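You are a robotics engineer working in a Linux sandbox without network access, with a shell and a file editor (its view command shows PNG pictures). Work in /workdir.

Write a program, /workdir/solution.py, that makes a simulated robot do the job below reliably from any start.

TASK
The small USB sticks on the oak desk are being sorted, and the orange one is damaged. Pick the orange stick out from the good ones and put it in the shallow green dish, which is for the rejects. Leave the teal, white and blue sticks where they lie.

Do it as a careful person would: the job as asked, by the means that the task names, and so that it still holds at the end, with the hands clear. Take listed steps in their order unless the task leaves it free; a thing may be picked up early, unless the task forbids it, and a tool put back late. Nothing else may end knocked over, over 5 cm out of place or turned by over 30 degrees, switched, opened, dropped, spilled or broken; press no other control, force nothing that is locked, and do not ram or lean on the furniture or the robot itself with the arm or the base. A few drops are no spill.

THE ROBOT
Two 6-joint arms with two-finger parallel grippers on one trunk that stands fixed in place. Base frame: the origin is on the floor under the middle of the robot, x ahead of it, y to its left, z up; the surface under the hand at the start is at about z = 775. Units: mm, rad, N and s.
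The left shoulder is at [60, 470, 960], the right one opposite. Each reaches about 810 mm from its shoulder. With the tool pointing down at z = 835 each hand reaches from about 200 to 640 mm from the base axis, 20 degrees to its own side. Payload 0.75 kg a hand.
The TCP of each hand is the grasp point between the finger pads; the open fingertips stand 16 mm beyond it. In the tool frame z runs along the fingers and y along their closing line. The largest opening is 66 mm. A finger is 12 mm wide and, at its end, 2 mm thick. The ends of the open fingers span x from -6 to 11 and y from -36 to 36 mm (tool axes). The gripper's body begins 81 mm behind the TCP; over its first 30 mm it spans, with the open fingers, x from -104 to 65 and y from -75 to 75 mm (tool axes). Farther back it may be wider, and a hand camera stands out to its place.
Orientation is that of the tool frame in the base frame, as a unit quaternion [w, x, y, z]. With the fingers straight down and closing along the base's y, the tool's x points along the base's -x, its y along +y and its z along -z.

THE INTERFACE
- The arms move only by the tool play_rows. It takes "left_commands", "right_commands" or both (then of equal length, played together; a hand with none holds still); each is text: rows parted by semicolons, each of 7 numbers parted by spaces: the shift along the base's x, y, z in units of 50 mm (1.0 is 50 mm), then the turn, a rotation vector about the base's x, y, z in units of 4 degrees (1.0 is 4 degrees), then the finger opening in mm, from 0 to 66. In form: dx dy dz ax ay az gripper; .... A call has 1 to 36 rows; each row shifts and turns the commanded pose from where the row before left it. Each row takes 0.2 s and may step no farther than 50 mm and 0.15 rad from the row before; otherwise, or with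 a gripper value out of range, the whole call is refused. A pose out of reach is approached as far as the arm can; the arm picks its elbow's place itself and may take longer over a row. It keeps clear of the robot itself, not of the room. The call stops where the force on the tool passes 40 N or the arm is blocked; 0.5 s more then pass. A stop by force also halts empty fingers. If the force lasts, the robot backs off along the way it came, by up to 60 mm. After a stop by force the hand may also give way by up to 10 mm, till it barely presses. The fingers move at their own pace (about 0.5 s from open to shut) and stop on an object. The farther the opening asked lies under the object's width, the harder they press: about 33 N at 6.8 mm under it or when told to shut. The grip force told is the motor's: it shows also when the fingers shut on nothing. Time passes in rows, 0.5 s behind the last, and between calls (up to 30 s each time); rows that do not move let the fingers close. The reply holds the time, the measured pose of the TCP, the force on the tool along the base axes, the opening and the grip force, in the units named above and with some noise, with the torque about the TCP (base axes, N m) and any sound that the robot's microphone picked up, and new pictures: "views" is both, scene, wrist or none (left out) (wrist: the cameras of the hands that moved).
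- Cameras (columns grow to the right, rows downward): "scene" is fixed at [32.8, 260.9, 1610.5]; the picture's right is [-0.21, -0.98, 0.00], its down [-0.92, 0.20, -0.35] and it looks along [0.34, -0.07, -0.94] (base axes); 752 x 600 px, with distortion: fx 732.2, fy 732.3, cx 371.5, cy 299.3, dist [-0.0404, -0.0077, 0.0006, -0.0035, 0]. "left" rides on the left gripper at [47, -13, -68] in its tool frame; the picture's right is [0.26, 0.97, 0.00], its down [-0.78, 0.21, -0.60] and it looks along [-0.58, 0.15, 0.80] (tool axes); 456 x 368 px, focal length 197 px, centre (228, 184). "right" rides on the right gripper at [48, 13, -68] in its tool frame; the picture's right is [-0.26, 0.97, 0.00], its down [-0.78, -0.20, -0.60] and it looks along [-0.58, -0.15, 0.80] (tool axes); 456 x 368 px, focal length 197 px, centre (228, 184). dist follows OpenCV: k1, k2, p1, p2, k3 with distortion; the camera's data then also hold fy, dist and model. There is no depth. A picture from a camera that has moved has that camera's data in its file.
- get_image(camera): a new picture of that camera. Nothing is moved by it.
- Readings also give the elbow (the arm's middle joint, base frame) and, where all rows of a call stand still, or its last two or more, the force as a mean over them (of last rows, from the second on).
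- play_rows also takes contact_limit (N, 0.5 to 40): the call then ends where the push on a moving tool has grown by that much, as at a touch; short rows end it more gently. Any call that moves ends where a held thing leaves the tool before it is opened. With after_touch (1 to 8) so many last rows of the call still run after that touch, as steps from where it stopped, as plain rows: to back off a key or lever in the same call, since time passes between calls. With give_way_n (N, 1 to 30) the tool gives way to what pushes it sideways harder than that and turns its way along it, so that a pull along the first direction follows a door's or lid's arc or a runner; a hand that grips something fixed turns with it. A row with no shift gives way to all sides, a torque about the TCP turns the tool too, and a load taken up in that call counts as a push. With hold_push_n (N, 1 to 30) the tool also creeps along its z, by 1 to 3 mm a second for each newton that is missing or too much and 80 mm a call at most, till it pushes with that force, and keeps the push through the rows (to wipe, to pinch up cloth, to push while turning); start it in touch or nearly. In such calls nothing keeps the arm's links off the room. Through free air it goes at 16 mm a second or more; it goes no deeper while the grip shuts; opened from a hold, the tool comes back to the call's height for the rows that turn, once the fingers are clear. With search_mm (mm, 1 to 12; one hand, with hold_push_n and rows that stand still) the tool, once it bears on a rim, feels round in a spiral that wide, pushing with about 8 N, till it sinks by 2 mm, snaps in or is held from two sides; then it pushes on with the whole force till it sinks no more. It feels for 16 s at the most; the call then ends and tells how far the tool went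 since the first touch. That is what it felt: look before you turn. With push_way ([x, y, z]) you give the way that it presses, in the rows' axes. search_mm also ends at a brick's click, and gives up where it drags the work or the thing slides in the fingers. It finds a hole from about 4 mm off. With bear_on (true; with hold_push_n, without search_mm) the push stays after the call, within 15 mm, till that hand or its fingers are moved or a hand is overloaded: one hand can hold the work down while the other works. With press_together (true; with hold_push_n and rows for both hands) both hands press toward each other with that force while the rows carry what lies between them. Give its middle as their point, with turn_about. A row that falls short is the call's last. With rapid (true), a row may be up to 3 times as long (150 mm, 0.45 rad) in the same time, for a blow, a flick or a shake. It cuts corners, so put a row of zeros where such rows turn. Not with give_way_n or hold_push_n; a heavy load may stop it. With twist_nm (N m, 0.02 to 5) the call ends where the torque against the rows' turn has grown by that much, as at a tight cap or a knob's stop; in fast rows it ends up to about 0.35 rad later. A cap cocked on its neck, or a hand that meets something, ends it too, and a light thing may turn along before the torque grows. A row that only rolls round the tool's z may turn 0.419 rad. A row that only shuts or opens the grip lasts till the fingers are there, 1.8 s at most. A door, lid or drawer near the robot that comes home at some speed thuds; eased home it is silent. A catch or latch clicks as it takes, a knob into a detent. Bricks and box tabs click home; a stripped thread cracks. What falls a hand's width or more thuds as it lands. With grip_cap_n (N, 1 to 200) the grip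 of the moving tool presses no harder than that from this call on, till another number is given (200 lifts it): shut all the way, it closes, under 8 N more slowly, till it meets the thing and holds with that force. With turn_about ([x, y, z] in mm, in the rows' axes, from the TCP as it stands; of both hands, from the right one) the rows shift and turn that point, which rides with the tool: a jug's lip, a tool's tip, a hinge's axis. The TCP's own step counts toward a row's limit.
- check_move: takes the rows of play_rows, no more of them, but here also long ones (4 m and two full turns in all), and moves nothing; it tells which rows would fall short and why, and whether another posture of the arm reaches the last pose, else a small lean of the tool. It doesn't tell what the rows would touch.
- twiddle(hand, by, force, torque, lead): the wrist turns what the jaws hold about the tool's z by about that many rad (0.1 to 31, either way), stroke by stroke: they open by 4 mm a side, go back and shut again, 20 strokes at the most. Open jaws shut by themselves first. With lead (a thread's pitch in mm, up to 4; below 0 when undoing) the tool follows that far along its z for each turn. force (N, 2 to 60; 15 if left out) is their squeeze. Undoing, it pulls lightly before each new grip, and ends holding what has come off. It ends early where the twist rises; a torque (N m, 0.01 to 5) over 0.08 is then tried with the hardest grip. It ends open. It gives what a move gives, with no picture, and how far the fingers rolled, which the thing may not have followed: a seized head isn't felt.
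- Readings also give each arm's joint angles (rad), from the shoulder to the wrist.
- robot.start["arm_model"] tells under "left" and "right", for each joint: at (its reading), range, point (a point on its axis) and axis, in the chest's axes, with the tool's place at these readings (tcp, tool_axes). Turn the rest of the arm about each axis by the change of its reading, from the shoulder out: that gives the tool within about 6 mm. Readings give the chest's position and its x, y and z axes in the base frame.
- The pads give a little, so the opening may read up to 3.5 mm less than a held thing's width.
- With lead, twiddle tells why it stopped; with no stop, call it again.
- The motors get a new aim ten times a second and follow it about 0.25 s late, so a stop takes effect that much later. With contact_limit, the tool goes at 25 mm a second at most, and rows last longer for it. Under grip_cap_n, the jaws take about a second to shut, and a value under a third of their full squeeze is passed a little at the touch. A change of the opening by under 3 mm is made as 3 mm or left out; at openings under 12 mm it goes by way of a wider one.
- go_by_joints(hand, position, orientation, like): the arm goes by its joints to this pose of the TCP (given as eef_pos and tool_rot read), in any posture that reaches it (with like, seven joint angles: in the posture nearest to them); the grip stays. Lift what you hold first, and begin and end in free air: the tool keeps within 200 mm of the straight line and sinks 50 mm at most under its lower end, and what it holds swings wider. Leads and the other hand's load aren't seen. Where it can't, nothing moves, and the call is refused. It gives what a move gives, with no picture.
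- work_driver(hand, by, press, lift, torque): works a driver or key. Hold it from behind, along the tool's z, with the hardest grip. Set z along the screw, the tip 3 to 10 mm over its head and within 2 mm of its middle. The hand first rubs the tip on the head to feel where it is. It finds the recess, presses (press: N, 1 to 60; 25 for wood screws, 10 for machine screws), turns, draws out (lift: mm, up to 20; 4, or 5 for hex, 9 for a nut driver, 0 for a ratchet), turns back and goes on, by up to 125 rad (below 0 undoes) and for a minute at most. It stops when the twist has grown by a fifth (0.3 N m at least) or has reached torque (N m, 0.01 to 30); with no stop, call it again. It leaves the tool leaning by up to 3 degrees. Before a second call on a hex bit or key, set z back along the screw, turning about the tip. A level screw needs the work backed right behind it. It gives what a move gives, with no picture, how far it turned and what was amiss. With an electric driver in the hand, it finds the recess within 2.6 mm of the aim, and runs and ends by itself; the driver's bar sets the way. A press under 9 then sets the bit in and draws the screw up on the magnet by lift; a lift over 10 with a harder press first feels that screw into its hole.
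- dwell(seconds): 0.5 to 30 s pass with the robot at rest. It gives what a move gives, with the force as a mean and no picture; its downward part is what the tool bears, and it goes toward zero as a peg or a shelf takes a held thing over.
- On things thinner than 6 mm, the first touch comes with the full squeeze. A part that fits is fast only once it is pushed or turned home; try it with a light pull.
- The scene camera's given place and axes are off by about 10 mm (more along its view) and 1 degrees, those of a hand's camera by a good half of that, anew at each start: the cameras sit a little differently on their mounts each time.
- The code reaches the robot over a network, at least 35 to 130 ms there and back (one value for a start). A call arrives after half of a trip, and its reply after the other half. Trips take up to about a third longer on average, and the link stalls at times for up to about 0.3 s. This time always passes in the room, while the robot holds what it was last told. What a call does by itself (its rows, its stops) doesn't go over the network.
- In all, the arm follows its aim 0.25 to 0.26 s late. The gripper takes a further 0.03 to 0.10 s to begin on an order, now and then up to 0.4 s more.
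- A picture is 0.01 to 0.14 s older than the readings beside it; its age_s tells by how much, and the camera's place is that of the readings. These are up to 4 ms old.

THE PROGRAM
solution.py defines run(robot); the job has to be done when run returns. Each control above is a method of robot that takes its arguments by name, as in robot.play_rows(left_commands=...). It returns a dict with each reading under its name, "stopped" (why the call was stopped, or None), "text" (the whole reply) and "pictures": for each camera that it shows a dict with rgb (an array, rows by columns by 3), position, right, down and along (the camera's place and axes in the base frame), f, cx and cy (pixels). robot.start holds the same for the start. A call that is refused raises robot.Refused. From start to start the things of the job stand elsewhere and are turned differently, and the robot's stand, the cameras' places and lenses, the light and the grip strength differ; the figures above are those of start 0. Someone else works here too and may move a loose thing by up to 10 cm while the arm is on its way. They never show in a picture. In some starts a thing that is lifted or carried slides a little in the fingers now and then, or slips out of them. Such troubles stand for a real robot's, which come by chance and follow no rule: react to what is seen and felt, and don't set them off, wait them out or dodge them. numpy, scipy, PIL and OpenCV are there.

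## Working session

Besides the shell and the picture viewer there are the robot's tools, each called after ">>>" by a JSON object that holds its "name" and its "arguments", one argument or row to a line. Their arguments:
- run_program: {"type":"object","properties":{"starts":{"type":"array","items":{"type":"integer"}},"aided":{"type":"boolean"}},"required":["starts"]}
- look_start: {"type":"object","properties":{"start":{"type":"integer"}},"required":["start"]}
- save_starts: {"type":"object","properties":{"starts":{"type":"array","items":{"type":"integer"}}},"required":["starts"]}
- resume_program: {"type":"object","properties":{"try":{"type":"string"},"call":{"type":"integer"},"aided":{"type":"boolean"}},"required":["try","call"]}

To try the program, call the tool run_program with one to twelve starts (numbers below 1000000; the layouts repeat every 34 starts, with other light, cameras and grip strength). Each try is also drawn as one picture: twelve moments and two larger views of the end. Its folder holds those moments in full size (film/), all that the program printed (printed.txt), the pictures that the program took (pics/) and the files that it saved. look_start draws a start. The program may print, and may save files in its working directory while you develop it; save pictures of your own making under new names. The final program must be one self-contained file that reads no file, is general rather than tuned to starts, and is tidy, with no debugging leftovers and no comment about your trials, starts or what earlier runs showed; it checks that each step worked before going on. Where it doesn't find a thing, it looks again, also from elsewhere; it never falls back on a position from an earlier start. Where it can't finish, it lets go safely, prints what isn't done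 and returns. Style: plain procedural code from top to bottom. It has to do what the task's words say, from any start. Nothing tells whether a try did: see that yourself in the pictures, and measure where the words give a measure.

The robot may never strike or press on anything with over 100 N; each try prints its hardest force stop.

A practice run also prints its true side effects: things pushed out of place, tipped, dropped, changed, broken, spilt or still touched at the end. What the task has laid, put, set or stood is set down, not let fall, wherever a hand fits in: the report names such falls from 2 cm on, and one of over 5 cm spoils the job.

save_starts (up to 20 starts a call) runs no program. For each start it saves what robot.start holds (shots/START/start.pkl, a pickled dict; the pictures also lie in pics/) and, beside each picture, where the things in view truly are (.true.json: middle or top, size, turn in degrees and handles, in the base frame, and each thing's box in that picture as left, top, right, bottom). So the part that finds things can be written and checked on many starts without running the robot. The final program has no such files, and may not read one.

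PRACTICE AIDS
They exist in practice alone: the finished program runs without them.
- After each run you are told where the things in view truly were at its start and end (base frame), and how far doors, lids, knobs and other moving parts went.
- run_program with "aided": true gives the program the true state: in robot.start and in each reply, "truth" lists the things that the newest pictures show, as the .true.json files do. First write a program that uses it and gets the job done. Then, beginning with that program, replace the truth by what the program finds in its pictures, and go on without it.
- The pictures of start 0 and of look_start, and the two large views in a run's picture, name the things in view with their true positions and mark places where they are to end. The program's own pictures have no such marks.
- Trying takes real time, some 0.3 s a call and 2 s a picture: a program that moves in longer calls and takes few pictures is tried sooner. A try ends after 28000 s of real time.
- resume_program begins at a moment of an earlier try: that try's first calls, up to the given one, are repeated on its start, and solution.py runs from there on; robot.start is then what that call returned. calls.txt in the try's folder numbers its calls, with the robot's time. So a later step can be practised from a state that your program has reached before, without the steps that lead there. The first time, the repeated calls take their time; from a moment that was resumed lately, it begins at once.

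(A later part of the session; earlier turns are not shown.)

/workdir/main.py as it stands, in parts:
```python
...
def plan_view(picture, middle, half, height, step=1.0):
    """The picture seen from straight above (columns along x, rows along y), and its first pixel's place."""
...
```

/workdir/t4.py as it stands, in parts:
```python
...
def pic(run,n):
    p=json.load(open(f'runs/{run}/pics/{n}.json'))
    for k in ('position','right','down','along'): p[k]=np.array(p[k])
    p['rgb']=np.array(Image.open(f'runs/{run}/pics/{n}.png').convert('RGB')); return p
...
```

>>> {"name": "run_program", "arguments": {
  "starts": [366,401,409,455,487,540,576,636,653,696,733,757]
}}

```text
start 366: the program ran to its end; ended at 93 s after 79 calls; force stops 0; side effects: none; picture: runs/017_start366/film.png
truly, at the start (base frame, mm): USB stick middle [503.0, 41.0, 779.0], turned 127.0 degrees; coin dish top [424.0, -101.0, 778.0], turned 37.0 degrees; USB stick middle [386.0, 205.0, 779.0], turned 125.0 degrees; USB stick middle [490.0, 200.0, 779.0], turned 5.0 degrees; USB stick middle [505.0, 98.0, 779.0], turned 75.0 degrees; coin dish middle [424.0, -101.0, 781.0], turned 37.0 degrees; computer mouse middle [301.0, 301.0, 685.0], turned -70.0 degrees; mouse pad middle [308.0, 276.0, 666.0], turned -85.0 degrees; laptop lid middle [724.0, 332.0, 793.0], turned to -0.0 degrees (shut 0.0, open 100.0); laptop middle [725.0, 332.0, 782.0], turned -89.0 degrees; label printer print key middle [740.0, -103.0, 877.0], slid to -0.0 (shut 0.0, open 3.0)
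truly, at the end (base frame, mm): USB stick middle [426.0, -75.0, 783.0], turned 29.0 degrees; coin dish top [422.0, -98.0, 778.0], turned 37.0 degrees; keyboard middle [270.0, 660.0, 672.0], turned -85.0 degrees; keyboard tray middle [362.0, 590.0, 655.0], slid to 170.0 (shut 0.0, open 200.0); computer mouse middle [301.0, 301.0, 685.0], turned -70.0 degrees; USB stick middle [386.0, 205.0, 779.0], turned 125.0 degrees; mouse pad middle [308.0, 276.0, 666.0], turned -85.0 degrees
truly, parts that move: laptop lid turns from 0 (shut) to 100 (open) degrees: -0 at the start, -0 to -0 on the way, -0 at the end; label printer print key slides from 0 (shut) to 3 (open) mm: -0 at the start, -0 to -0 on the way, -0 at the end; keyboard tray slides from 0 (shut) to 200 (open) mm: 170 at the start, 170 to 170 on the way, 170 at the end; label printer lid turns from 0 (shut) to 80 (open) degrees: -0 at the start, -0 to -0 on the way, -0 at the end; keyboard space key slides from 0 (shut) to 3 (open) mm: -0 at the start, -0 to -0 on the way, -0 at the end; middle desk drawer slides from 0 (shut) to 450 (open) mm: 0 at the start, 0 to 0 on the way, 0 at the end
The stick was not picked up; looking again.
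Done: the orange stick lies in the green dish.

start 401: the program ran to its end; ended at 58 s after 56 calls; force stops 0; side effects: none; picture: runs/017_start401/film.png
truly, at the start (base frame, mm): USB stick middle [288.0, 30.0, 779.0], turned -59.0 degrees; coin dish top [364.0, -129.0, 778.0], turned -13.0 degrees; USB stick middle [425.0, 136.0, 779.0], turned -5.0 degrees; USB stick middle [323.0, 160.0, 779.0], turned 115.0 degrees; USB stick middle [421.0, 33.0, 779.0], turned 65.0 degrees; coin dish middle [364.0, -129.0, 781.0], turned -13.0 degrees; label printer print key middle [617.0, -202.0, 877.0], slid to -0.0 (shut 0.0, open 3.0); laptop lid middle [679.0, 229.0, 793.0], turned to -0.0 degrees (shut 0.0, open 100.0); laptop middle [680.0, 229.0, 782.0], turned -99.0 degrees; computer mouse middle [257.0, 275.0, 685.0], turned -80.0 degrees; mouse pad middle [260.0, 249.0, 666.0], turned -95.0 degrees; label printer lid middle [724.0, -162.0, 893.0], turned to -0.0 degrees (shut 0.0, open 80.0); label printer middle [681.0, -157.0, 825.0], turned -95.0 degrees
truly, at the end (base frame, mm): USB stick middle [372.0, -120.0, 783.0], turned -37.0 degrees; coin dish top [365.0, -129.0, 778.0], turned -13.0 degrees; keyboard tray middle [369.0, 548.0, 655.0], slid to 170.0 (shut 0.0, open 200.0); computer mouse middle [257.0, 275.0, 685.0], turned -80.0 degrees; USB stick middle [323.0, 160.0, 779.0], turned 115.0 degrees; mouse pad middle [260.0, 249.0, 666.0], turned -95.0 degrees; computer power key middle [660.0, 543.0, 795.0], slid to -0.0 (shut 0.0, open 3.0)
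truly, parts that move: label printer print key slides from 0 (shut) to 3 (open) mm: -0 at the start, -0 to -0 on the way, -0 at the end; laptop lid turns from 0 (shut) to 100 (open) degrees: -0 at the start, -0 to -0 on the way, -0 at the end; label printer lid turns from 0 (shut) to 80 (open) degrees: -0 at the start, -0 to -0 on the way, -0 at the end; keyboard tray slides from 0 (shut) to 200 (open) mm: 170 at the start, 170 to 170 on the way, 170 at the end; computer power key slides from 0 (shut) to 3 (open) mm: -0 at the start, -0 to -0 on the way, -0 at the end
Done: the orange stick lies in the green dish.

start 409: the program ran to its end; ended at 58 s after 53 calls; force stops 0; side effects: none; picture: runs/017_start409/film.png
truly, at the start (base frame, mm): USB stick middle [405.0, 81.0, 779.0], turned 137.0 degrees; coin dish top [436.0, -125.0, 778.0], turned 123.0 degrees; coin dish middle [436.0, -125.0, 781.0], turned 123.0 degrees; USB stick middle [411.0, 236.0, 779.0], turned 125.0 degrees; USB stick middle [530.0, 129.0, 779.0], turned 75.0 degrees; USB stick middle [515.0, 231.0, 779.0], turned 5.0 degrees; computer mouse middle [329.0, 300.0, 685.0], turned -70.0 degrees; mouse pad middle [336.0, 275.0, 666.0], turned -85.0 degrees
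truly, at the end (base frame, mm): USB stick middle [421.0, -139.0, 783.0], turned 130.0 degrees; coin dish top [437.0, -130.0, 778.0], turned 122.0 degrees; keyboard pad0 key middle [283.0, 522.0, 682.0], slid to -0.0 (shut 0.0, open 3.0); keyboard pad1 key middle [307.0, 524.0, 682.0], slid to -0.0 (shut 0.0, open 3.0); keyboard pad2 key middle [309.0, 500.0, 682.0], slid to -0.0 (shut 0.0, open 3.0); keyboard pad3 key middle [311.0, 476.0, 682.0], slid to -0.0 (shut 0.0, open 3.0); keyboard enter key middle [308.0, 595.0, 682.0], slid to -0.0 (shut 0.0, open 3.0); keyboard middle [299.0, 658.0, 672.0], turned -85.0 degrees; keyboard tray middle [390.0, 588.0, 655.0], slid to 170.0 (shut 0.0, open 200.0); USB stick middle [411.0, 236.0, 779.0], turned 125.0 degrees; computer mouse middle [329.0, 300.0, 685.0], turned -70.0 degrees; mouse pad middle [336.0, 275.0, 666.0], turned -85.0 degrees
truly, parts that move: keyboard pad0 key slides from 0 (shut) to 3 (open) mm: -0 at the start, -0 to -0 on the way, -0 at the end; keyboard pad1 key slides from 0 (shut) to 3 (open) mm: -0 at the start, -0 to -0 on the way, -0 at the end; keyboard pad2 key slides from 0 (shut) to 3 (open) mm: -0 at the start, -0 to -0 on the way, -0 at the end; keyboard pad3 key slides from 0 (shut) to 3 (open) mm: -0 at the start, -0 to -0 on the way, -0 at the end; keyboard enter key slides from 0 (shut) to 3 (open) mm: -0 at the start, -0 to -0 on the way, -0 at the end; keyboard tray slides from 0 (shut) to 200 (open) mm: 170 at the start, 170 to 170 on the way, 170 at the end; label printer print key slides from 0 (shut) to 3 (open) mm: -0 at the start, -0 to -0 on the way, -0 at the end; keyboard space key slides from 0 (shut) to 3 (open) mm: -0 at the start, -0 to -0 on the way, -0 at the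 end
Done: the orange stick lies in the green dish.

start 455: the program ran to its end; ended at 65 s after 66 calls; force stops 0; side effects: none; picture: runs/017_start455/film.png
truly, at the start (base frame, mm): USB stick middle [279.0, 136.0, 779.0], turned -31.0 degrees; coin dish top [359.0, -130.0, 778.0], turned 148.0 degrees; USB stick middle [403.0, 179.0, 779.0], turned 73.0 degrees; USB stick middle [391.0, 281.0, 779.0], turned 3.0 degrees; coin dish middle [359.0, -130.0, 781.0], turned 148.0 degrees; USB stick middle [287.0, 289.0, 779.0], turned 123.0 degrees; laptop lid middle [635.0, 285.0, 793.0], turned to -0.0 degrees (shut 0.0, open 100.0); laptop middle [636.0, 285.0, 782.0], turned -91.0 degrees; label printer print key middle [640.0, -151.0, 877.0], slid to -0.0 (shut 0.0, open 3.0); computer mouse middle [212.0, 265.0, 685.0], turned -72.0 degrees; mouse pad middle [218.0, 240.0, 666.0], turned -87.0 degrees; label printer middle [696.0, -97.0, 825.0], turned -87.0 degrees; label printer lid middle [740.0, -95.0, 893.0], turned to -0.0 degrees (shut 0.0, open 80.0)
truly, at the end (base frame, mm): USB stick middle [363.0, -125.0, 783.0], turned -39.0 degrees; coin dish top [359.0, -130.0, 778.0], turned 148.0 degrees; USB stick middle [287.0, 289.0, 779.0], turned 123.0 degrees; keyboard tray middle [280.0, 552.0, 655.0], slid to 170.0 (shut 0.0, open 200.0); USB stick middle [391.0, 281.0, 779.0], turned 3.0 degrees; computer power key middle [568.0, 591.0, 795.0], slid to -0.0 (shut 0.0, open 3.0); computer middle [633.0, 670.0, 1000.0], turned -87.0 degrees; computer mouse middle [212.0, 265.0, 685.0], turned -72.0 degrees; USB stick middle [403.0, 179.0, 779.0], turned 73.0 degrees
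truly, parts that move: laptop lid turns from 0 (shut) to 100 (open) degrees: -0 at the start, -0 to -0 on the way, -0 at the end; label printer print key slides from 0 (shut) to 3 (open) mm: -0 at the start, -0 to -0 on the way, -0 at the end; label printer lid turns from 0 (shut) to 80 (open) degrees: -0 at the start, -0 to -0 on the way, -0 at the end; keyboard tray slides from 0 (shut) to 200 (open) mm: 170 at the start, 170 to 170 on the way, 170 at the end; computer power key slides from 0 (shut) to 3 (open) mm: -0 at the start, -0 to -0 on the way, -0 at the end; keyboard pad1 key slides from 0 (shut) to 3 (open) mm: -0 at the start, -0 to -0 on the way, -0 at the end; keyboard pad2 key slides from 0 (shut) to 3 (open) mm: -0 at the start, -0 to -0 on the way, -0 at the end; keyboard pad0 key slides from 0 (shut) to 3 (open) mm: -0 at the start, -0 to -0 on the way, -0 at the end
Done: the orange stick lies in the green dish.

start 487: the program ran to its end; ended at 62 s after 57 calls; force stops 0; side effects: none; picture: runs/017_start487/film.png
truly, at the start (base frame, mm): USB stick middle [388.0, 165.0, 779.0], turned -3.0 degrees; coin dish top [400.0, -111.0, 778.0], turned 141.0 degrees; USB stick middle [439.0, 210.0, 779.0], turned -2.0 degrees; USB stick middle [337.0, 229.0, 779.0], turned 118.0 degrees; USB stick middle [441.0, 108.0, 779.0], turned 68.0 degrees; coin dish middle [400.0, -111.0, 781.0], turned 141.0 degrees; computer mouse middle [261.0, 254.0, 685.0], turned -77.0 degrees; mouse pad middle [265.0, 229.0, 666.0], turned -92.0 degrees; laptop lid middle [685.0, 231.0, 793.0], turned to -0.0 degrees (shut 0.0, open 100.0); laptop middle [685.0, 231.0, 782.0], turned -96.0 degrees; keyboard pad3 key middle [265.0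, 431.0, 682.0], slid to -0.0 (shut 0.0, open 3.0); label printer print key middle [645.0, -203.0, 877.0], slid to -0.0 (shut 0.0, open 3.0)
truly, at the end (base frame, mm): USB stick middle [392.0, -102.0, 783.0], turned 30.0 degrees; coin dish top [399.0, -109.0, 778.0], turned 142.0 degrees; keyboard pad3 key middle [265.0, 431.0, 682.0], slid to -0.0 (shut 0.0, open 3.0); keyboard middle [276.0, 614.0, 672.0], turned -92.0 degrees; keyboard tray middle [358.0, 533.0, 655.0], slid to 170.0 (shut 0.0, open 200.0); USB stick middle [337.0, 229.0, 779.0], turned 118.0 degrees; computer mouse middle [261.0, 254.0, 685.0], turned -77.0 degrees; USB stick middle [439.0, 210.0, 779.0], turned -2.0 degrees
truly, parts that move: laptop lid turns from 0 (shut) to 100 (open) degrees: -0 at the start, -0 to -0 on the way, -0 at the end; keyboard pad3 key slides from 0 (shut) to 3 (open) mm: -0 at the start, -0 to -0 on the way, -0 at the end; label printer print key slides from 0 (shut) to 3 (open) mm: -0 at the start, -0 to -0 on the way, -0 at the end; keyboard pad0 key slides from 0 (shut) to 3 (open) mm: -0 at the start, -0 to -0 on the way, -0 at the end; keyboard tray slides from 0 (shut) to 200 (open) mm: 170 at the start, 170 to 170 on the way, 170 at the end; computer power key slides from 0 (shut) to 3 (open) mm: -0 at the start, -0 to -0 on the way, -0 at the end; middle desk drawer slides from 0 (shut) to 450 (open) mm: 0 at the start, 0 to 0 on the way, 0 at the end; label printer lid turns from 0 (shut) to 80 (open) degrees: -0 at the start, -0 to -0 on the way, -0 at the end
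Done: the orange stick lies in the green dish.

start 540: the program ran to its end; ended at 60 s after 56 calls; force stops 0; side effects: none; picture: runs/017_start540/film.png
truly, at the start (base frame, mm): USB stick middle [411.0, 233.0, 779.0], turned 112.0 degrees; coin dish top [524.0, -3.0, 778.0], turned -132.0 degrees; USB stick middle [421.0, 297.0, 779.0], turned 114.0 degrees; USB stick middle [523.0, 273.0, 779.0], turned -6.0 degrees; USB stick middle [519.0, 171.0, 779.0], turned 64.0 degrees; keyboard pad3 key middle [385.0, 420.0, 682.0], slid to -0.0 (shut 0.0, open 3.0); keyboard pad6 key middle [409.0, 418.0, 682.0], slid to -0.0 (shut 0.0, open 3.0); keyboard pad2 key middle [387.0, 444.0, 682.0], slid to -0.0 (shut 0.0, open 3.0); computer mouse middle [371.0, 244.0, 685.0], turned -81.0 degrees; keyboard pad1 key middle [390.0, 468.0, 682.0], slid to -0.0 (shut 0.0, open 3.0); keyboard pad0 key middle [366.0, 470.0, 682.0], slid to -0.0 (shut 0.0, open 3.0); mouse pad middle [374.0, 218.0, 666.0], turned -96.0 degrees; coin dish middle [524.0, -3.0, 781.0], turned -132.0 degrees; keyboard enter key middle [403.0, 538.0, 682.0], slid to -0.0 (shut 0.0, open 3.0); keyboard l key middle [408.0, 582.0, 682.0], slid to -0.0 (shut 0.0, open 3.0); keyboard tray middle [483.0, 517.0, 655.0], slid to 170.0 (shut 0.0, open 200.0)
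truly, at the end (base frame, mm): USB stick middle [526.0, 26.0, 783.0], turned 47.0 degrees; coin dish top [527.0, -3.0, 778.0], turned -132.0 degrees; keyboard pad0 key middle [366.0, 470.0, 682.0], slid to -0.0 (shut 0.0, open 3.0); USB stick middle [421.0, 297.0, 779.0], turned 114.0 degrees; keyboard m key middle [388.0, 621.0, 682.0], slid to -0.0 (shut 0.0, open 3.0); keyboard n key middle [390.0, 643.0, 682.0], slid to -0.0 (shut 0.0, open 3.0); keyboard space key middle [367.0, 666.0, 682.0], slid to -0.0 (shut 0.0, open 3.0); keyboard middle [406.0, 602.0, 672.0], turned -96.0 degrees; keyboard tray middle [483.0, 517.0, 655.0], slid to 170.0 (shut 0.0, open 200.0); USB stick middle [523.0, 273.0, 779.0], turned -6.0 degrees; computer mouse middle [371.0, 244.0, 685.0], turned -81.0 degrees
truly, parts that move: keyboard pad3 key slides from 0 (shut) to 3 (open) mm: -0 at the start, -0 to -0 on the way, -0 at the end; keyboard pad6 key slides from 0 (shut) to 3 (open) mm: -0 at the start, -0 to -0 on the way, -0 at the end; keyboard pad2 key slides from 0 (shut) to 3 (open) mm: -0 at the start, -0 to -0 on the way, -0 at the end; keyboard pad1 key slides from 0 (shut) to 3 (open) mm: -0 at the start, -0 to -0 on the way, -0 at the end; keyboard pad0 key slides from 0 (shut) to 3 (open) mm: -0 at the start, -0 to -0 on the way, -0 at the end; keyboard enter key slides from 0 (shut) to 3 (open) mm: -0 at the start, -0 to -0 on the way, -0 at the end; keyboard l key slides from 0 (shut) to 3 (open) mm: -0 at the start, -0 to -0 on the way, -0 at the end; keyboard tray slides from 0 (shut) to 200 (open) mm: 170 at the start, 170 to 170 on the way, 170 at the end
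Done: the orange stick lies in the green dish.

start 576: the program ran to its end; ended at 71 s after 67 calls; force stops 0; side effects: none; picture: runs/017_start576/film.png
truly, at the start (base frame, mm): USB stick middle [455.0, 79.0, 779.0], turned 57.0 degrees; coin dish top [425.0, -67.0, 778.0], turned -121.0 degrees; USB stick middle [405.0, 310.0, 779.0], turned 116.0 degrees; USB stick middle [507.0, 288.0, 779.0], turned -4.0 degrees; USB stick middle [506.0, 185.0, 779.0], turned 66.0 degrees; coin dish middle [425.0, -67.0, 781.0], turned -121.0 degrees; computer mouse middle [335.0, 415.0, 685.0], turned -79.0 degrees; mouse pad middle [339.0, 389.0, 666.0], turned -94.0 degrees; laptop lid middle [758.0, 380.0, 793.0], turned to -0.0 degrees (shut 0.0, open 100.0); label printer print key middle [706.0, -53.0, 877.0], slid to -0.0 (shut 0.0, open 3.0); laptop middle [759.0, 380.0, 782.0], turned -98.0 degrees
truly, at the end (base frame, mm): USB stick middle [417.0, -37.0, 783.0], turned 34.0 degrees; coin dish top [422.0, -63.0, 778.0], turned -119.0 degrees; USB stick middle [405.0, 310.0, 779.0], turned 116.0 degrees; computer mouse middle [335.0, 415.0, 685.0], turned -79.0 degrees; mouse pad middle [339.0, 389.0, 666.0], turned -94.0 degrees; USB stick middle [507.0, 288.0, 779.0], turned -4.0 degrees; keyboard tray middle [441.0, 690.0, 655.0], slid to 170.0 (shut 0.0, open 200.0)
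truly, parts that move: laptop lid turns from 0 (shut) to 100 (open) degrees: -0 at the start, -0 to -0 on the way, -0 at the end; label printer print key slides from 0 (shut) to 3 (open) mm: -0 at the start, -0 to -0 on the way, -0 at the end; label printer lid turns from 0 (shut) to 80 (open) degrees: -0 at the start, -0 to -0 on the way, -0 at the end; keyboard tray slides from 0 (shut) to 200 (open) mm: 170 at the start, 170 to 170 on the way, 170 at the end
Done: the orange stick lies in the green dish.

start 636: the program ran to its end; ended at 61 s after 54 calls; force stops 0; side effects: none; picture: runs/017_start636/film.png
truly, at the start (base frame, mm): USB stick middle [395.0, 161.0, 779.0], turned -41.0 degrees; coin dish top [449.0, -71.0, 778.0], turned 139.0 degrees; coin dish middle [449.0, -71.0, 781.0], turned 139.0 degrees; USB stick middle [416.0, 302.0, 779.0], turned 114.0 degrees; USB stick middle [513.0, 175.0, 779.0], turned 64.0 degrees; USB stick middle [517.0, 278.0, 779.0], turned -6.0 degrees; label printer print key middle [647.0, -221.0, 877.0], slid to -0.0 (shut 0.0, open 3.0); computer mouse middle [290.0, 256.0, 685.0], turned -81.0 degrees; mouse pad middle [293.0, 231.0, 666.0], turned -96.0 degrees; label printer middle [712.0, -178.0, 825.0], turned -96.0 degrees; label printer lid middle [755.0, -182.0, 893.0], turned to -0.0 degrees (shut 0.0, open 80.0)
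truly, at the end (base frame, mm): USB stick middle [438.0, -63.0, 783.0], turned -146.0 degrees; coin dish top [445.0, -74.0, 778.0], turned 140.0 degrees; keyboard pad0 key middle [285.0, 483.0, 682.0], slid to -0.0 (shut 0.0, open 3.0); USB stick middle [416.0, 302.0, 779.0], turned 114.0 degrees; keyboard middle [326.0, 615.0, 672.0], turned -96.0 degrees; keyboard tray middle [403.0, 529.0, 655.0], slid to 170.0 (shut 0.0, open 200.0); USB stick middle [517.0, 278.0, 779.0], turned -6.0 degrees; computer mouse middle [290.0, 256.0, 685.0], turned -81.0 degrees
truly, parts that move: label printer print key slides from 0 (shut) to 3 (open) mm: -0 at the start, -0 to -0 on the way, -0 at the end; label printer lid turns from 0 (shut) to 80 (open) degrees: -0 at the start, -0 to -0 on the way, -0 at the end; laptop lid turns from 0 (shut) to 100 (open) degrees: -0 at the start, -0 to -0 on the way, -0 at the end; keyboard pad3 key slides from 0 (shut) to 3 (open) mm: -0 at the start, -0 to -0 on the way, -0 at the end; keyboard pad2 key slides from 0 (shut) to 3 (open) mm: -0 at the start, -0 to -0 on the way, -0 at the end; keyboard pad1 key slides from 0 (shut) to 3 (open) mm: -0 at the start, -0 to -0 on the way, -0 at the end; keyboard pad0 key slides from 0 (shut) to 3 (open) mm: -0 at the start, -0 to -0 on the way, -0 at the end; keyboard tray slides from 0 (shut) to 200 (open) mm: 170 at the start, 170 to 170 on the way, 170 at the end
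Done: the orange stick lies in the green dish.

start 653: the program ran to its end; ended at 47 s after 47 calls; force stops 0; side effects: none; picture: runs/017_start653/film.png
truly, at the start (base frame, mm): USB stick middle [261.0, 304.0, 779.0], turned 70.0 degrees; coin dish top [352.0, 124.0, 778.0], turned 122.0 degrees; coin dish middle [352.0, 124.0, 781.0], turned 122.0 degrees; USB stick middle [380.0, 480.0, 779.0], turned 3.0 degrees; USB stick middle [276.0, 488.0, 779.0], turned 123.0 degrees; USB stick middle [392.0, 377.0, 779.0], turned 73.0 degrees; mouse pad middle [219.0, 240.0, 666.0], turned -87.0 degrees; computer power key middle [569.0, 591.0, 795.0], slid to -0.0 (shut 0.0, open 3.0); keyboard pad3 key middle [199.0, 441.0, 682.0], slid to -0.0 (shut 0.0, open 3.0); keyboard pad2 key middle [198.0, 465.0, 682.0], slid to -0.0 (shut 0.0, open 3.0); keyboard pad1 key middle [196.0, 489.0, 682.0], slid to -0.0 (shut 0.0, open 3.0); computer mouse middle [212.0, 265.0, 685.0], turned -72.0 degrees; computer middle [635.0, 670.0, 1000.0], turned -87.0 degrees; keyboard pad0 key middle [172.0, 488.0, 682.0], slid to -0.0 (shut 0.0, open 3.0); keyboard tray middle [282.0, 551.0, 655.0], slid to 170.0 (shut 0.0, open 200.0); label printer print key middle [640.0, -152.0, 877.0], slid to -0.0 (shut 0.0, open 3.0)
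truly, at the end (base frame, mm): USB stick middle [351.0, 120.0, 783.0], turned 37.0 degrees; coin dish top [352.0, 124.0, 778.0], turned 122.0 degrees; USB stick middle [276.0, 488.0, 779.0], turned 123.0 degrees; USB stick middle [380.0, 480.0, 779.0], turned 3.0 degrees; USB stick middle [392.0, 377.0, 779.0], turned 73.0 degrees; keyboard pad1 key middle [196.0, 489.0, 682.0], slid to -0.0 (shut 0.0, open 3.0); keyboard pad2 key middle [198.0, 465.0, 682.0], slid to -0.0 (shut 0.0, open 3.0); keyboard pad0 key middle [172.0, 488.0, 682.0], slid to -0.0 (shut 0.0, open 3.0); keyboard pad3 key middle [199.0, 441.0, 682.0], slid to -0.0 (shut 0.0, open 3.0); keyboard tray middle [282.0, 551.0, 655.0], slid to 170.0 (shut 0.0, open 200.0); keyboard middle [192.0, 624.0, 672.0], turned -87.0 degrees; computer mouse middle [212.0, 265.0, 685.0], turned -72.0 degrees; mouse pad middle [219.0, 240.0, 666.0], turned -87.0 degrees
truly, parts that move: computer power key slides from 0 (shut) to 3 (open) mm: -0 at the start, -0 to -0 on the way, -0 at the end; keyboard pad3 key slides from 0 (shut) to 3 (open) mm: -0 at the start, -0 to -0 on the way, -0 at the end; keyboard pad2 key slides from 0 (shut) to 3 (open) mm: -0 at the start, -0 to -0 on the way, -0 at the end; keyboard pad1 key slides from 0 (shut) to 3 (open) mm: -0 at the start, -0 to -0 on the way, -0 at the end; keyboard pad0 key slides from 0 (shut) to 3 (open) mm: -0 at the start, -0 to -0 on the way, -0 at the end; keyboard tray slides from 0 (shut) to 200 (open) mm: 170 at the start, 170 to 170 on the way, 170 at the end; label printer print key slides from 0 (shut) to 3 (open) mm: -0 at the start, -0 to -0 on the way, -0 at the end; laptop lid turns from 0 (shut) to 100 (open) degrees: -0 at the start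, -0 to -0 on the way, -0 at the end
Done: the orange stick lies in the green dish.

start 696: the program ran to its end; ended at 58 s after 55 calls; force stops 0; side effects: none; picture: runs/017_start696/film.png
truly, at the start (base frame, mm): USB stick middle [265.0, 396.0, 779.0], turned 171.0 degrees; coin dish top [378.0, 113.0, 778.0], turned -116.0 degrees; coin dish middle [378.0, 113.0, 781.0], turned -116.0 degrees; USB stick middle [400.0, 487.0, 779.0], turned 4.0 degrees; USB stick middle [295.0, 493.0, 779.0], turned 124.0 degrees; USB stick middle [413.0, 385.0, 779.0], turned 74.0 degrees; mouse pad middle [239.0, 279.0, 666.0], turned -86.0 degrees; keyboard pad3 key middle [217.0, 480.0, 682.0], slid to -0.0 (shut 0.0, open 3.0); keyboard pad2 key middle [215.0, 504.0, 682.0], slid to -0.0 (shut 0.0, open 3.0); computer mouse middle [232.0, 303.0, 685.0], turned -71.0 degrees; computer power key middle [584.0, 635.0, 795.0], slid to -0.0 (shut 0.0, open 3.0); keyboard pad1 key middle [213.0, 528.0, 682.0], slid to -0.0 (shut 0.0, open 3.0); keyboard pad0 key middle [189.0, 526.0, 682.0], slid to -0.0 (shut 0.0, open 3.0); computer middle [649.0, 714.0, 1000.0], turned -86.0 degrees; keyboard enter key middle [215.0, 599.0, 682.0], slid to -0.0 (shut 0.0, open 3.0); keyboard tray middle [297.0, 591.0, 655.0], slid to 170.0 (shut 0.0, open 200.0)
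truly, at the end (base frame, mm): USB stick middle [374.0, 123.0, 783.0], turned 43.0 degrees; coin dish top [379.0, 113.0, 778.0], turned -117.0 degrees; USB stick middle [295.0, 493.0, 779.0], turned 124.0 degrees; USB stick middle [400.0, 487.0, 779.0], turned 4.0 degrees; USB stick middle [413.0, 385.0, 779.0], turned 74.0 degrees; keyboard pad2 key middle [215.0, 504.0, 682.0], slid to -0.0 (shut 0.0, open 3.0); keyboard pad1 key middle [213.0, 528.0, 682.0], slid to -0.0 (shut 0.0, open 3.0); keyboard pad3 key middle [217.0, 480.0, 682.0], slid to -0.0 (shut 0.0, open 3.0); keyboard pad0 key middle [189.0, 526.0, 682.0], slid to -0.0 (shut 0.0, open 3.0); keyboard enter key middle [215.0, 599.0, 682.0], slid to -0.0 (shut 0.0, open 3.0); keyboard l key middle [212.0, 643.0, 682.0], slid to -0.0 (shut 0.0, open 3.0); keyboard tray middle [297.0, 591.0, 655.0], slid to 170.0 (shut 0.0, open 200.0); keyboard k key middle [210.0, 665.0, 682.0], slid to -0.0 (shut 0.0, open 3.0); keyboard middle [206.0, 662.0, 672.0], turned -86.0 degrees; keyboard j key middle [209.0, 687.0, 682.0], slid to -0.0 (shut 0.0, open 3.0); keyboard m key middle [186.0, 678.0, 682.0], slid to -0.0 (shut 0.0, open 3.0)
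truly, parts that move: keyboard pad3 key slides from 0 (shut) to 3 (open) mm: -0 at the start, -0 to -0 on the way, -0 at the end; keyboard pad2 key slides from 0 (shut) to 3 (open) mm: -0 at the start, -0 to -0 on the way, -0 at the end; computer power key slides from 0 (shut) to 3 (open) mm: -0 at the start, -0 to -0 on the way, -0 at the end; keyboard pad1 key slides from 0 (shut) to 3 (open) mm: -0 at the start, -0 to -0 on the way, -0 at the end; keyboard pad0 key slides from 0 (shut) to 3 (open) mm: -0 at the start, -0 to -0 on the way, -0 at the end; keyboard enter key slides from 0 (shut) to 3 (open) mm: -0 at the start, -0 to -0 on the way, -0 at the end; keyboard tray slides from 0 (shut) to 200 (open) mm: 170 at the start, 170 to 170 on the way, 170 at the end; laptop lid turns from 0 (shut) to 100 (open) degrees: -0 at the start, -0 to -0 on the way, -0 at the end
Done: the orange stick lies in the green dish.

start 733: the program ran to its end; ended at 68 s after 58 calls; force stops 0; side effects: none; picture: runs/017_start733/film.png
truly, at the start (base frame, mm): USB stick middle [332.0, 329.0, 779.0], turned 154.0 degrees; coin dish top [445.0, 160.0, 778.0], turned -87.0 degrees; USB stick middle [323.0, 419.0, 779.0], turned 124.0 degrees; USB stick middle [427.0, 413.0, 779.0], turned 4.0 degrees; USB stick middle [441.0, 311.0, 779.0], turned 74.0 degrees; coin dish middle [445.0, 160.0, 781.0], turned -87.0 degrees; computer mouse middle [253.0, 325.0, 685.0], turned -71.0 degrees; keyboard tray middle [318.0, 613.0, 655.0], slid to 170.0 (shut 0.0, open 200.0); mouse pad middle [260.0, 300.0, 666.0], turned -86.0 degrees; computer power key middle [604.0, 657.0, 795.0], slid to -0.0 (shut 0.0, open 3.0); keyboard middle [226.0,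 684.0, 672.0], turned -86.0 degrees; keyboard m key middle [206.0, 699.0, 682.0], slid to -0.0 (shut 0.0, open 3.0); laptop lid middle [677.0, 351.0, 793.0], turned to -0.0 degrees (shut 0.0, open 100.0); laptop middle [677.0, 351.0, 782.0], turned -90.0 degrees; keyboard n key middle [205.0, 721.0, 682.0], slid to -0.0 (shut 0.0, open 3.0); computer middle [669.0, 737.0, 1000.0], turned -86.0 degrees
truly, at the end (base frame, mm): USB stick middle [440.0, 161.0, 783.0], turned 48.0 degrees; coin dish top [445.0, 160.0, 778.0], turned -87.0 degrees; USB stick middle [323.0, 419.0, 779.0], turned 124.0 degrees; USB stick middle [427.0, 413.0, 779.0], turned 4.0 degrees; keyboard pad0 key middle [209.0, 547.0, 682.0], slid to -0.0 (shut 0.0, open 3.0); USB stick middle [441.0, 311.0, 779.0], turned 74.0 degrees; keyboard tray middle [318.0, 613.0, 655.0], slid to 170.0 (shut 0.0, open 200.0); keyboard middle [226.0, 684.0, 672.0], turned -86.0 degrees; computer mouse middle [253.0, 325.0, 685.0], turned -71.0 degrees; keyboard space key middle [177.0, 740.0, 682.0], slid to -0.0 (shut 0.0, open 3.0); mouse pad middle [260.0, 300.0, 666.0], turned -86.0 degrees
truly, parts that move: keyboard tray slides from 0 (shut) to 200 (open) mm: 170 at the start, 170 to 170 on the way, 170 at the end; computer power key slides from 0 (shut) to 3 (open) mm: -0 at the start, -0 to -0 on the way, -0 at the end; keyboard m key slides from 0 (shut) to 3 (open) mm: -0 at the start, -0 to -0 on the way, -0 at the end; laptop lid turns from 0 (shut) to 100 (open) degrees: -0 at the start, -0 to -0 on the way, -0 at the end; keyboard n key slides from 0 (shut) to 3 (open) mm: -0 at the start, -0 to -0 on the way, -0 at the end; keyboard pad0 key slides from 0 (shut) to 3 (open) mm: -0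 at the start, -0 to -0 on the way, -0 at the end; keyboard pad3 key slides from 0 (shut) to 3 (open) mm: -0 at the start, -0 to -0 on the way, -0 at the end; keyboard pad2 key slides from 0 (shut) to 3 (open) mm: -0 at the start, -0 to -0 on the way, -0 at the end
Done: the orange stick lies in the green dish.

start 757: the program ran to its end; ended at 55 s after 50 calls; force stops 0; side effects: none; picture: runs/017_start757/film.png
truly, at the start (base frame, mm): USB stick middle [421.0, 327.0, 779.0], turned 177.0 degrees; coin dish top [455.0, 27.0, 778.0], turned -98.0 degrees; USB stick middle [507.0, 382.0, 779.0], turned 123.0 degrees; USB stick middle [611.0, 373.0, 779.0], turned 3.0 degrees; coin dish middle [455.0, 27.0, 781.0], turned -98.0 degrees; computer mouse middle [381.0, 318.0, 685.0], turned -72.0 degrees; keyboard pad6 key middle [393.0, 496.0, 682.0], slid to -0.0 (shut 0.0, open 3.0); keyboard pad3 key middle [369.0, 495.0, 682.0], slid to -0.0 (shut 0.0, open 3.0); mouse pad middle [387.0, 294.0, 666.0], turned -87.0 degrees; keyboard pad5 key middle [392.0, 520.0, 682.0], slid to -0.0 (shut 0.0, open 3.0); keyboard pad2 key middle [368.0, 519.0, 682.0], slid to -0.0 (shut 0.0, open 3.0); USB stick middle [622.0, 271.0, 779.0], turned 73.0 degrees; keyboard pad4 key middle [391.0, 544.0, 682.0], slid to -0.0 (shut 0.0, open 3.0); keyboard pad1 key middle [367.0, 543.0, 682.0], slid to -0.0 (shut 0.0, open 3.0); keyboard pad0 key middle [343.0, 542.0, 682.0], slid to -0.0 (shut 0.0, open 3.0); keyboard enter key middle [371.0, 614.0, 682.0], slid to -0.0 (shut 0.0, open 3.0)
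truly, at the end (base frame, mm): USB stick middle [454.0, 35.0, 783.0], turned -139.0 degrees; coin dish top [455.0, 27.0, 778.0], turned -98.0 degrees; keyboard pad0 key middle [343.0, 542.0, 682.0], slid to -0.0 (shut 0.0, open 3.0); keyboard pad2 key middle [368.0, 519.0, 682.0], slid to -0.0 (shut 0.0, open 3.0); keyboard pad1 key middle [367.0, 543.0, 682.0], slid to -0.0 (shut 0.0, open 3.0); keyboard pad3 key middle [369.0, 495.0, 682.0], slid to -0.0 (shut 0.0, open 3.0); keyboard pad5 key middle [392.0, 520.0, 682.0], slid to -0.0 (shut 0.0, open 3.0); keyboard pad4 key middle [391.0, 544.0, 682.0], slid to -0.0 (shut 0.0, open 3.0); keyboard pad6 key middle [393.0, 496.0, 682.0], slid to -0.0 (shut 0.0, open 3.0); keyboard enter key middle [371.0, 614.0, 682.0], slid to -0.0 (shut 0.0, open 3.0); USB stick middle [507.0, 382.0, 779.0], turned 123.0 degrees; keyboard middle [364.0, 678.0, 672.0], turned -87.0 degrees; computer mouse middle [381.0, 318.0, 685.0], turned -72.0 degrees; keyboard tray middle [453.0, 605.0, 655.0], slid to 170.0 (shut 0.0, open 200.0); mouse pad middle [387.0, 294.0, 666.0], turned -87.0 degrees; USB stick middle [611.0, 373.0, 779.0], turned 3.0 degrees
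truly, parts that move: keyboard pad6 key slides from 0 (shut) to 3 (open) mm: -0 at the start, -0 to -0 on the way, -0 at the end; keyboard pad3 key slides from 0 (shut) to 3 (open) mm: -0 at the start, -0 to -0 on the way, -0 at the end; keyboard pad5 key slides from 0 (shut) to 3 (open) mm: -0 at the start, -0 to -0 on the way, -0 at the end; keyboard pad2 key slides from 0 (shut) to 3 (open) mm: -0 at the start, -0 to -0 on the way, -0 at the end; keyboard pad4 key slides from 0 (shut) to 3 (open) mm: -0 at the start, -0 to -0 on the way, -0 at the end; keyboard pad1 key slides from 0 (shut) to 3 (open) mm: -0 at the start, -0 to -0 on the way, -0 at the end; keyboard pad0 key slides from 0 (shut) to 3 (open) mm: -0 at the start, -0 to -0 on the way, -0 at the end; keyboard enter key slides from 0 (shut) to 3 (open) mm: -0 at the start, -0 to -0 on the way, -0 at the end
Done: the orange stick lies in the green dish.
```

```bash
cd /workdir && python3 - <<'E'
import glob, os, numpy as np
from PIL import Image, ImageDraw
import main as M
from t4 import pic
runs=sorted(os.path.basename(r) for r in glob.glob('runs/017_start*'))
S=Image.new('RGB',(6*260,4*320))
for i,run in enumerate(runs):
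    names=sorted(os.path.basename(f)[:-4] for f in glob.glob(f'runs/{run}/pics/*scene.png'))
    for j,n in enumerate((names[0],names[-1])):
        p=pic(run,n)
        if 'dist' in p: p['dist']=np.array(p['dist'])
        rgb,o=M.plan_view(p,(430,160),390,5.0)
        im=Image.fromarray((rgb*255).astype(np.uint8)[::-1,150:-150][:, :]).resize((256,316))
        ImageDraw.Draw(im).text((3,3),run[9:]+(' end' if j else ' start'),fill=(255,255,0))
        S.paste(im,((i%3*2+j)*260,i//3*320))
S.save('pics/ends.png')
E
for r in runs/017_start*; do cmp $r/solution.py solution.py; done; echo same
```

```text
same
```

View /workdir/pics/ends.png

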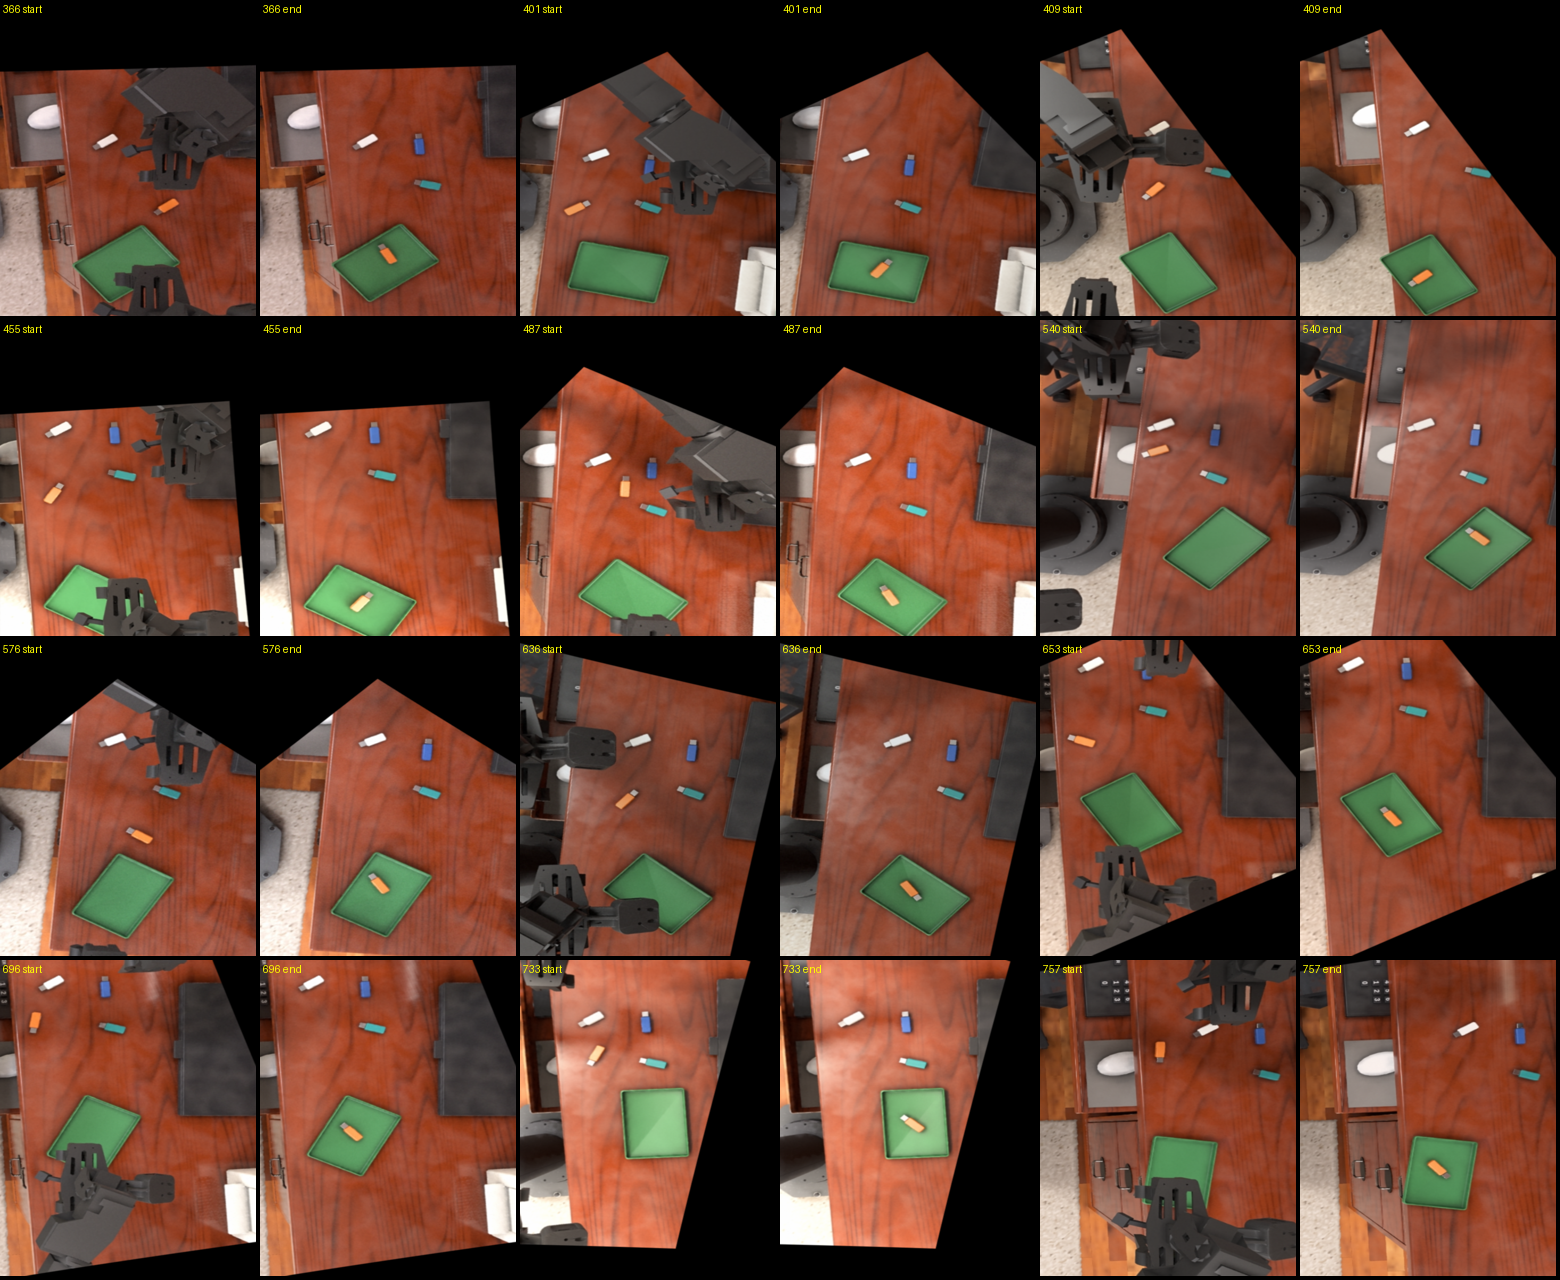

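View /workdir/runs/017_start366/film.png

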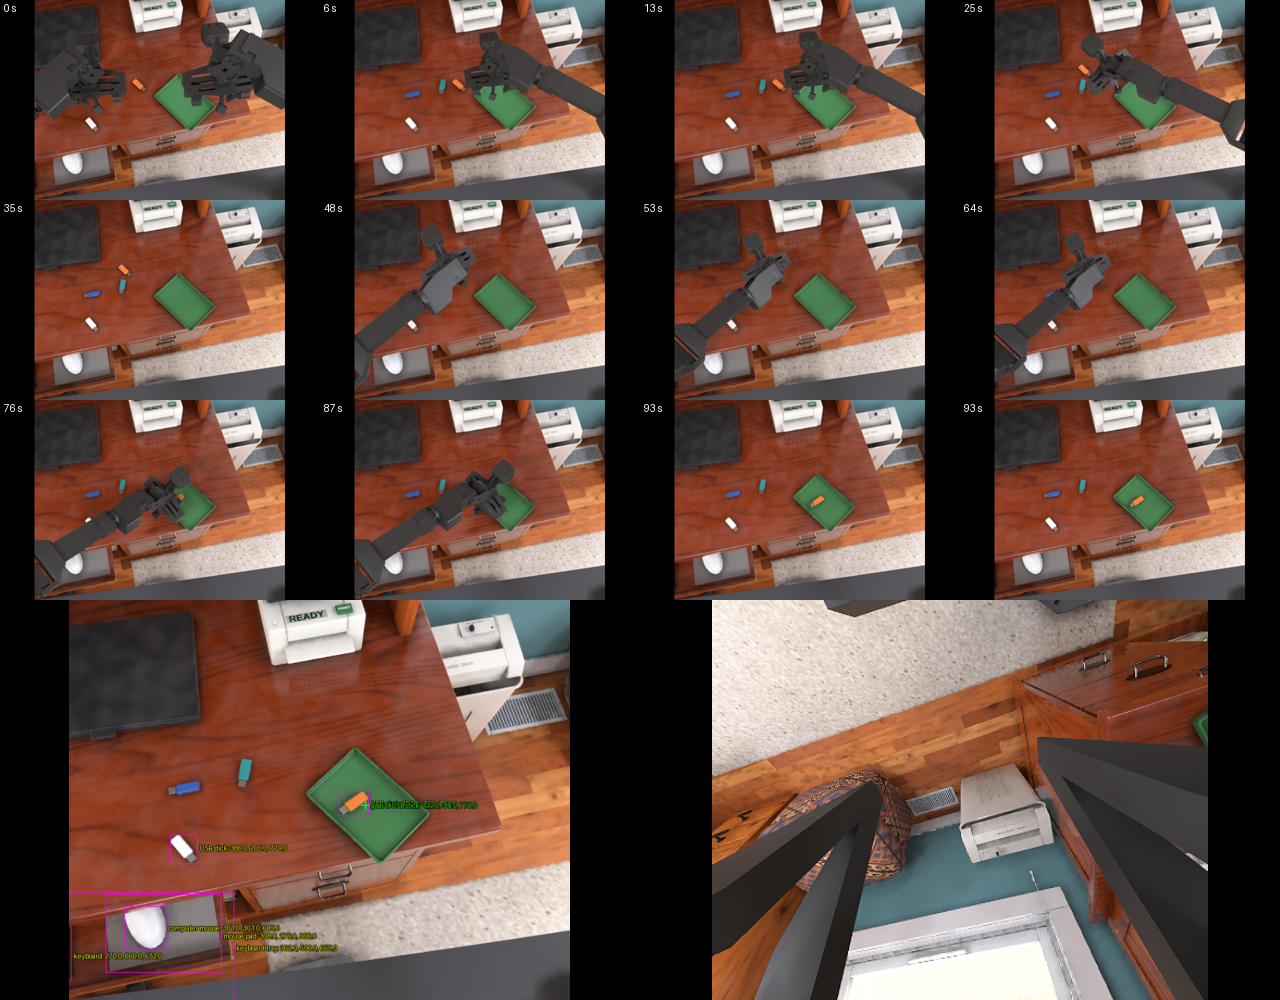

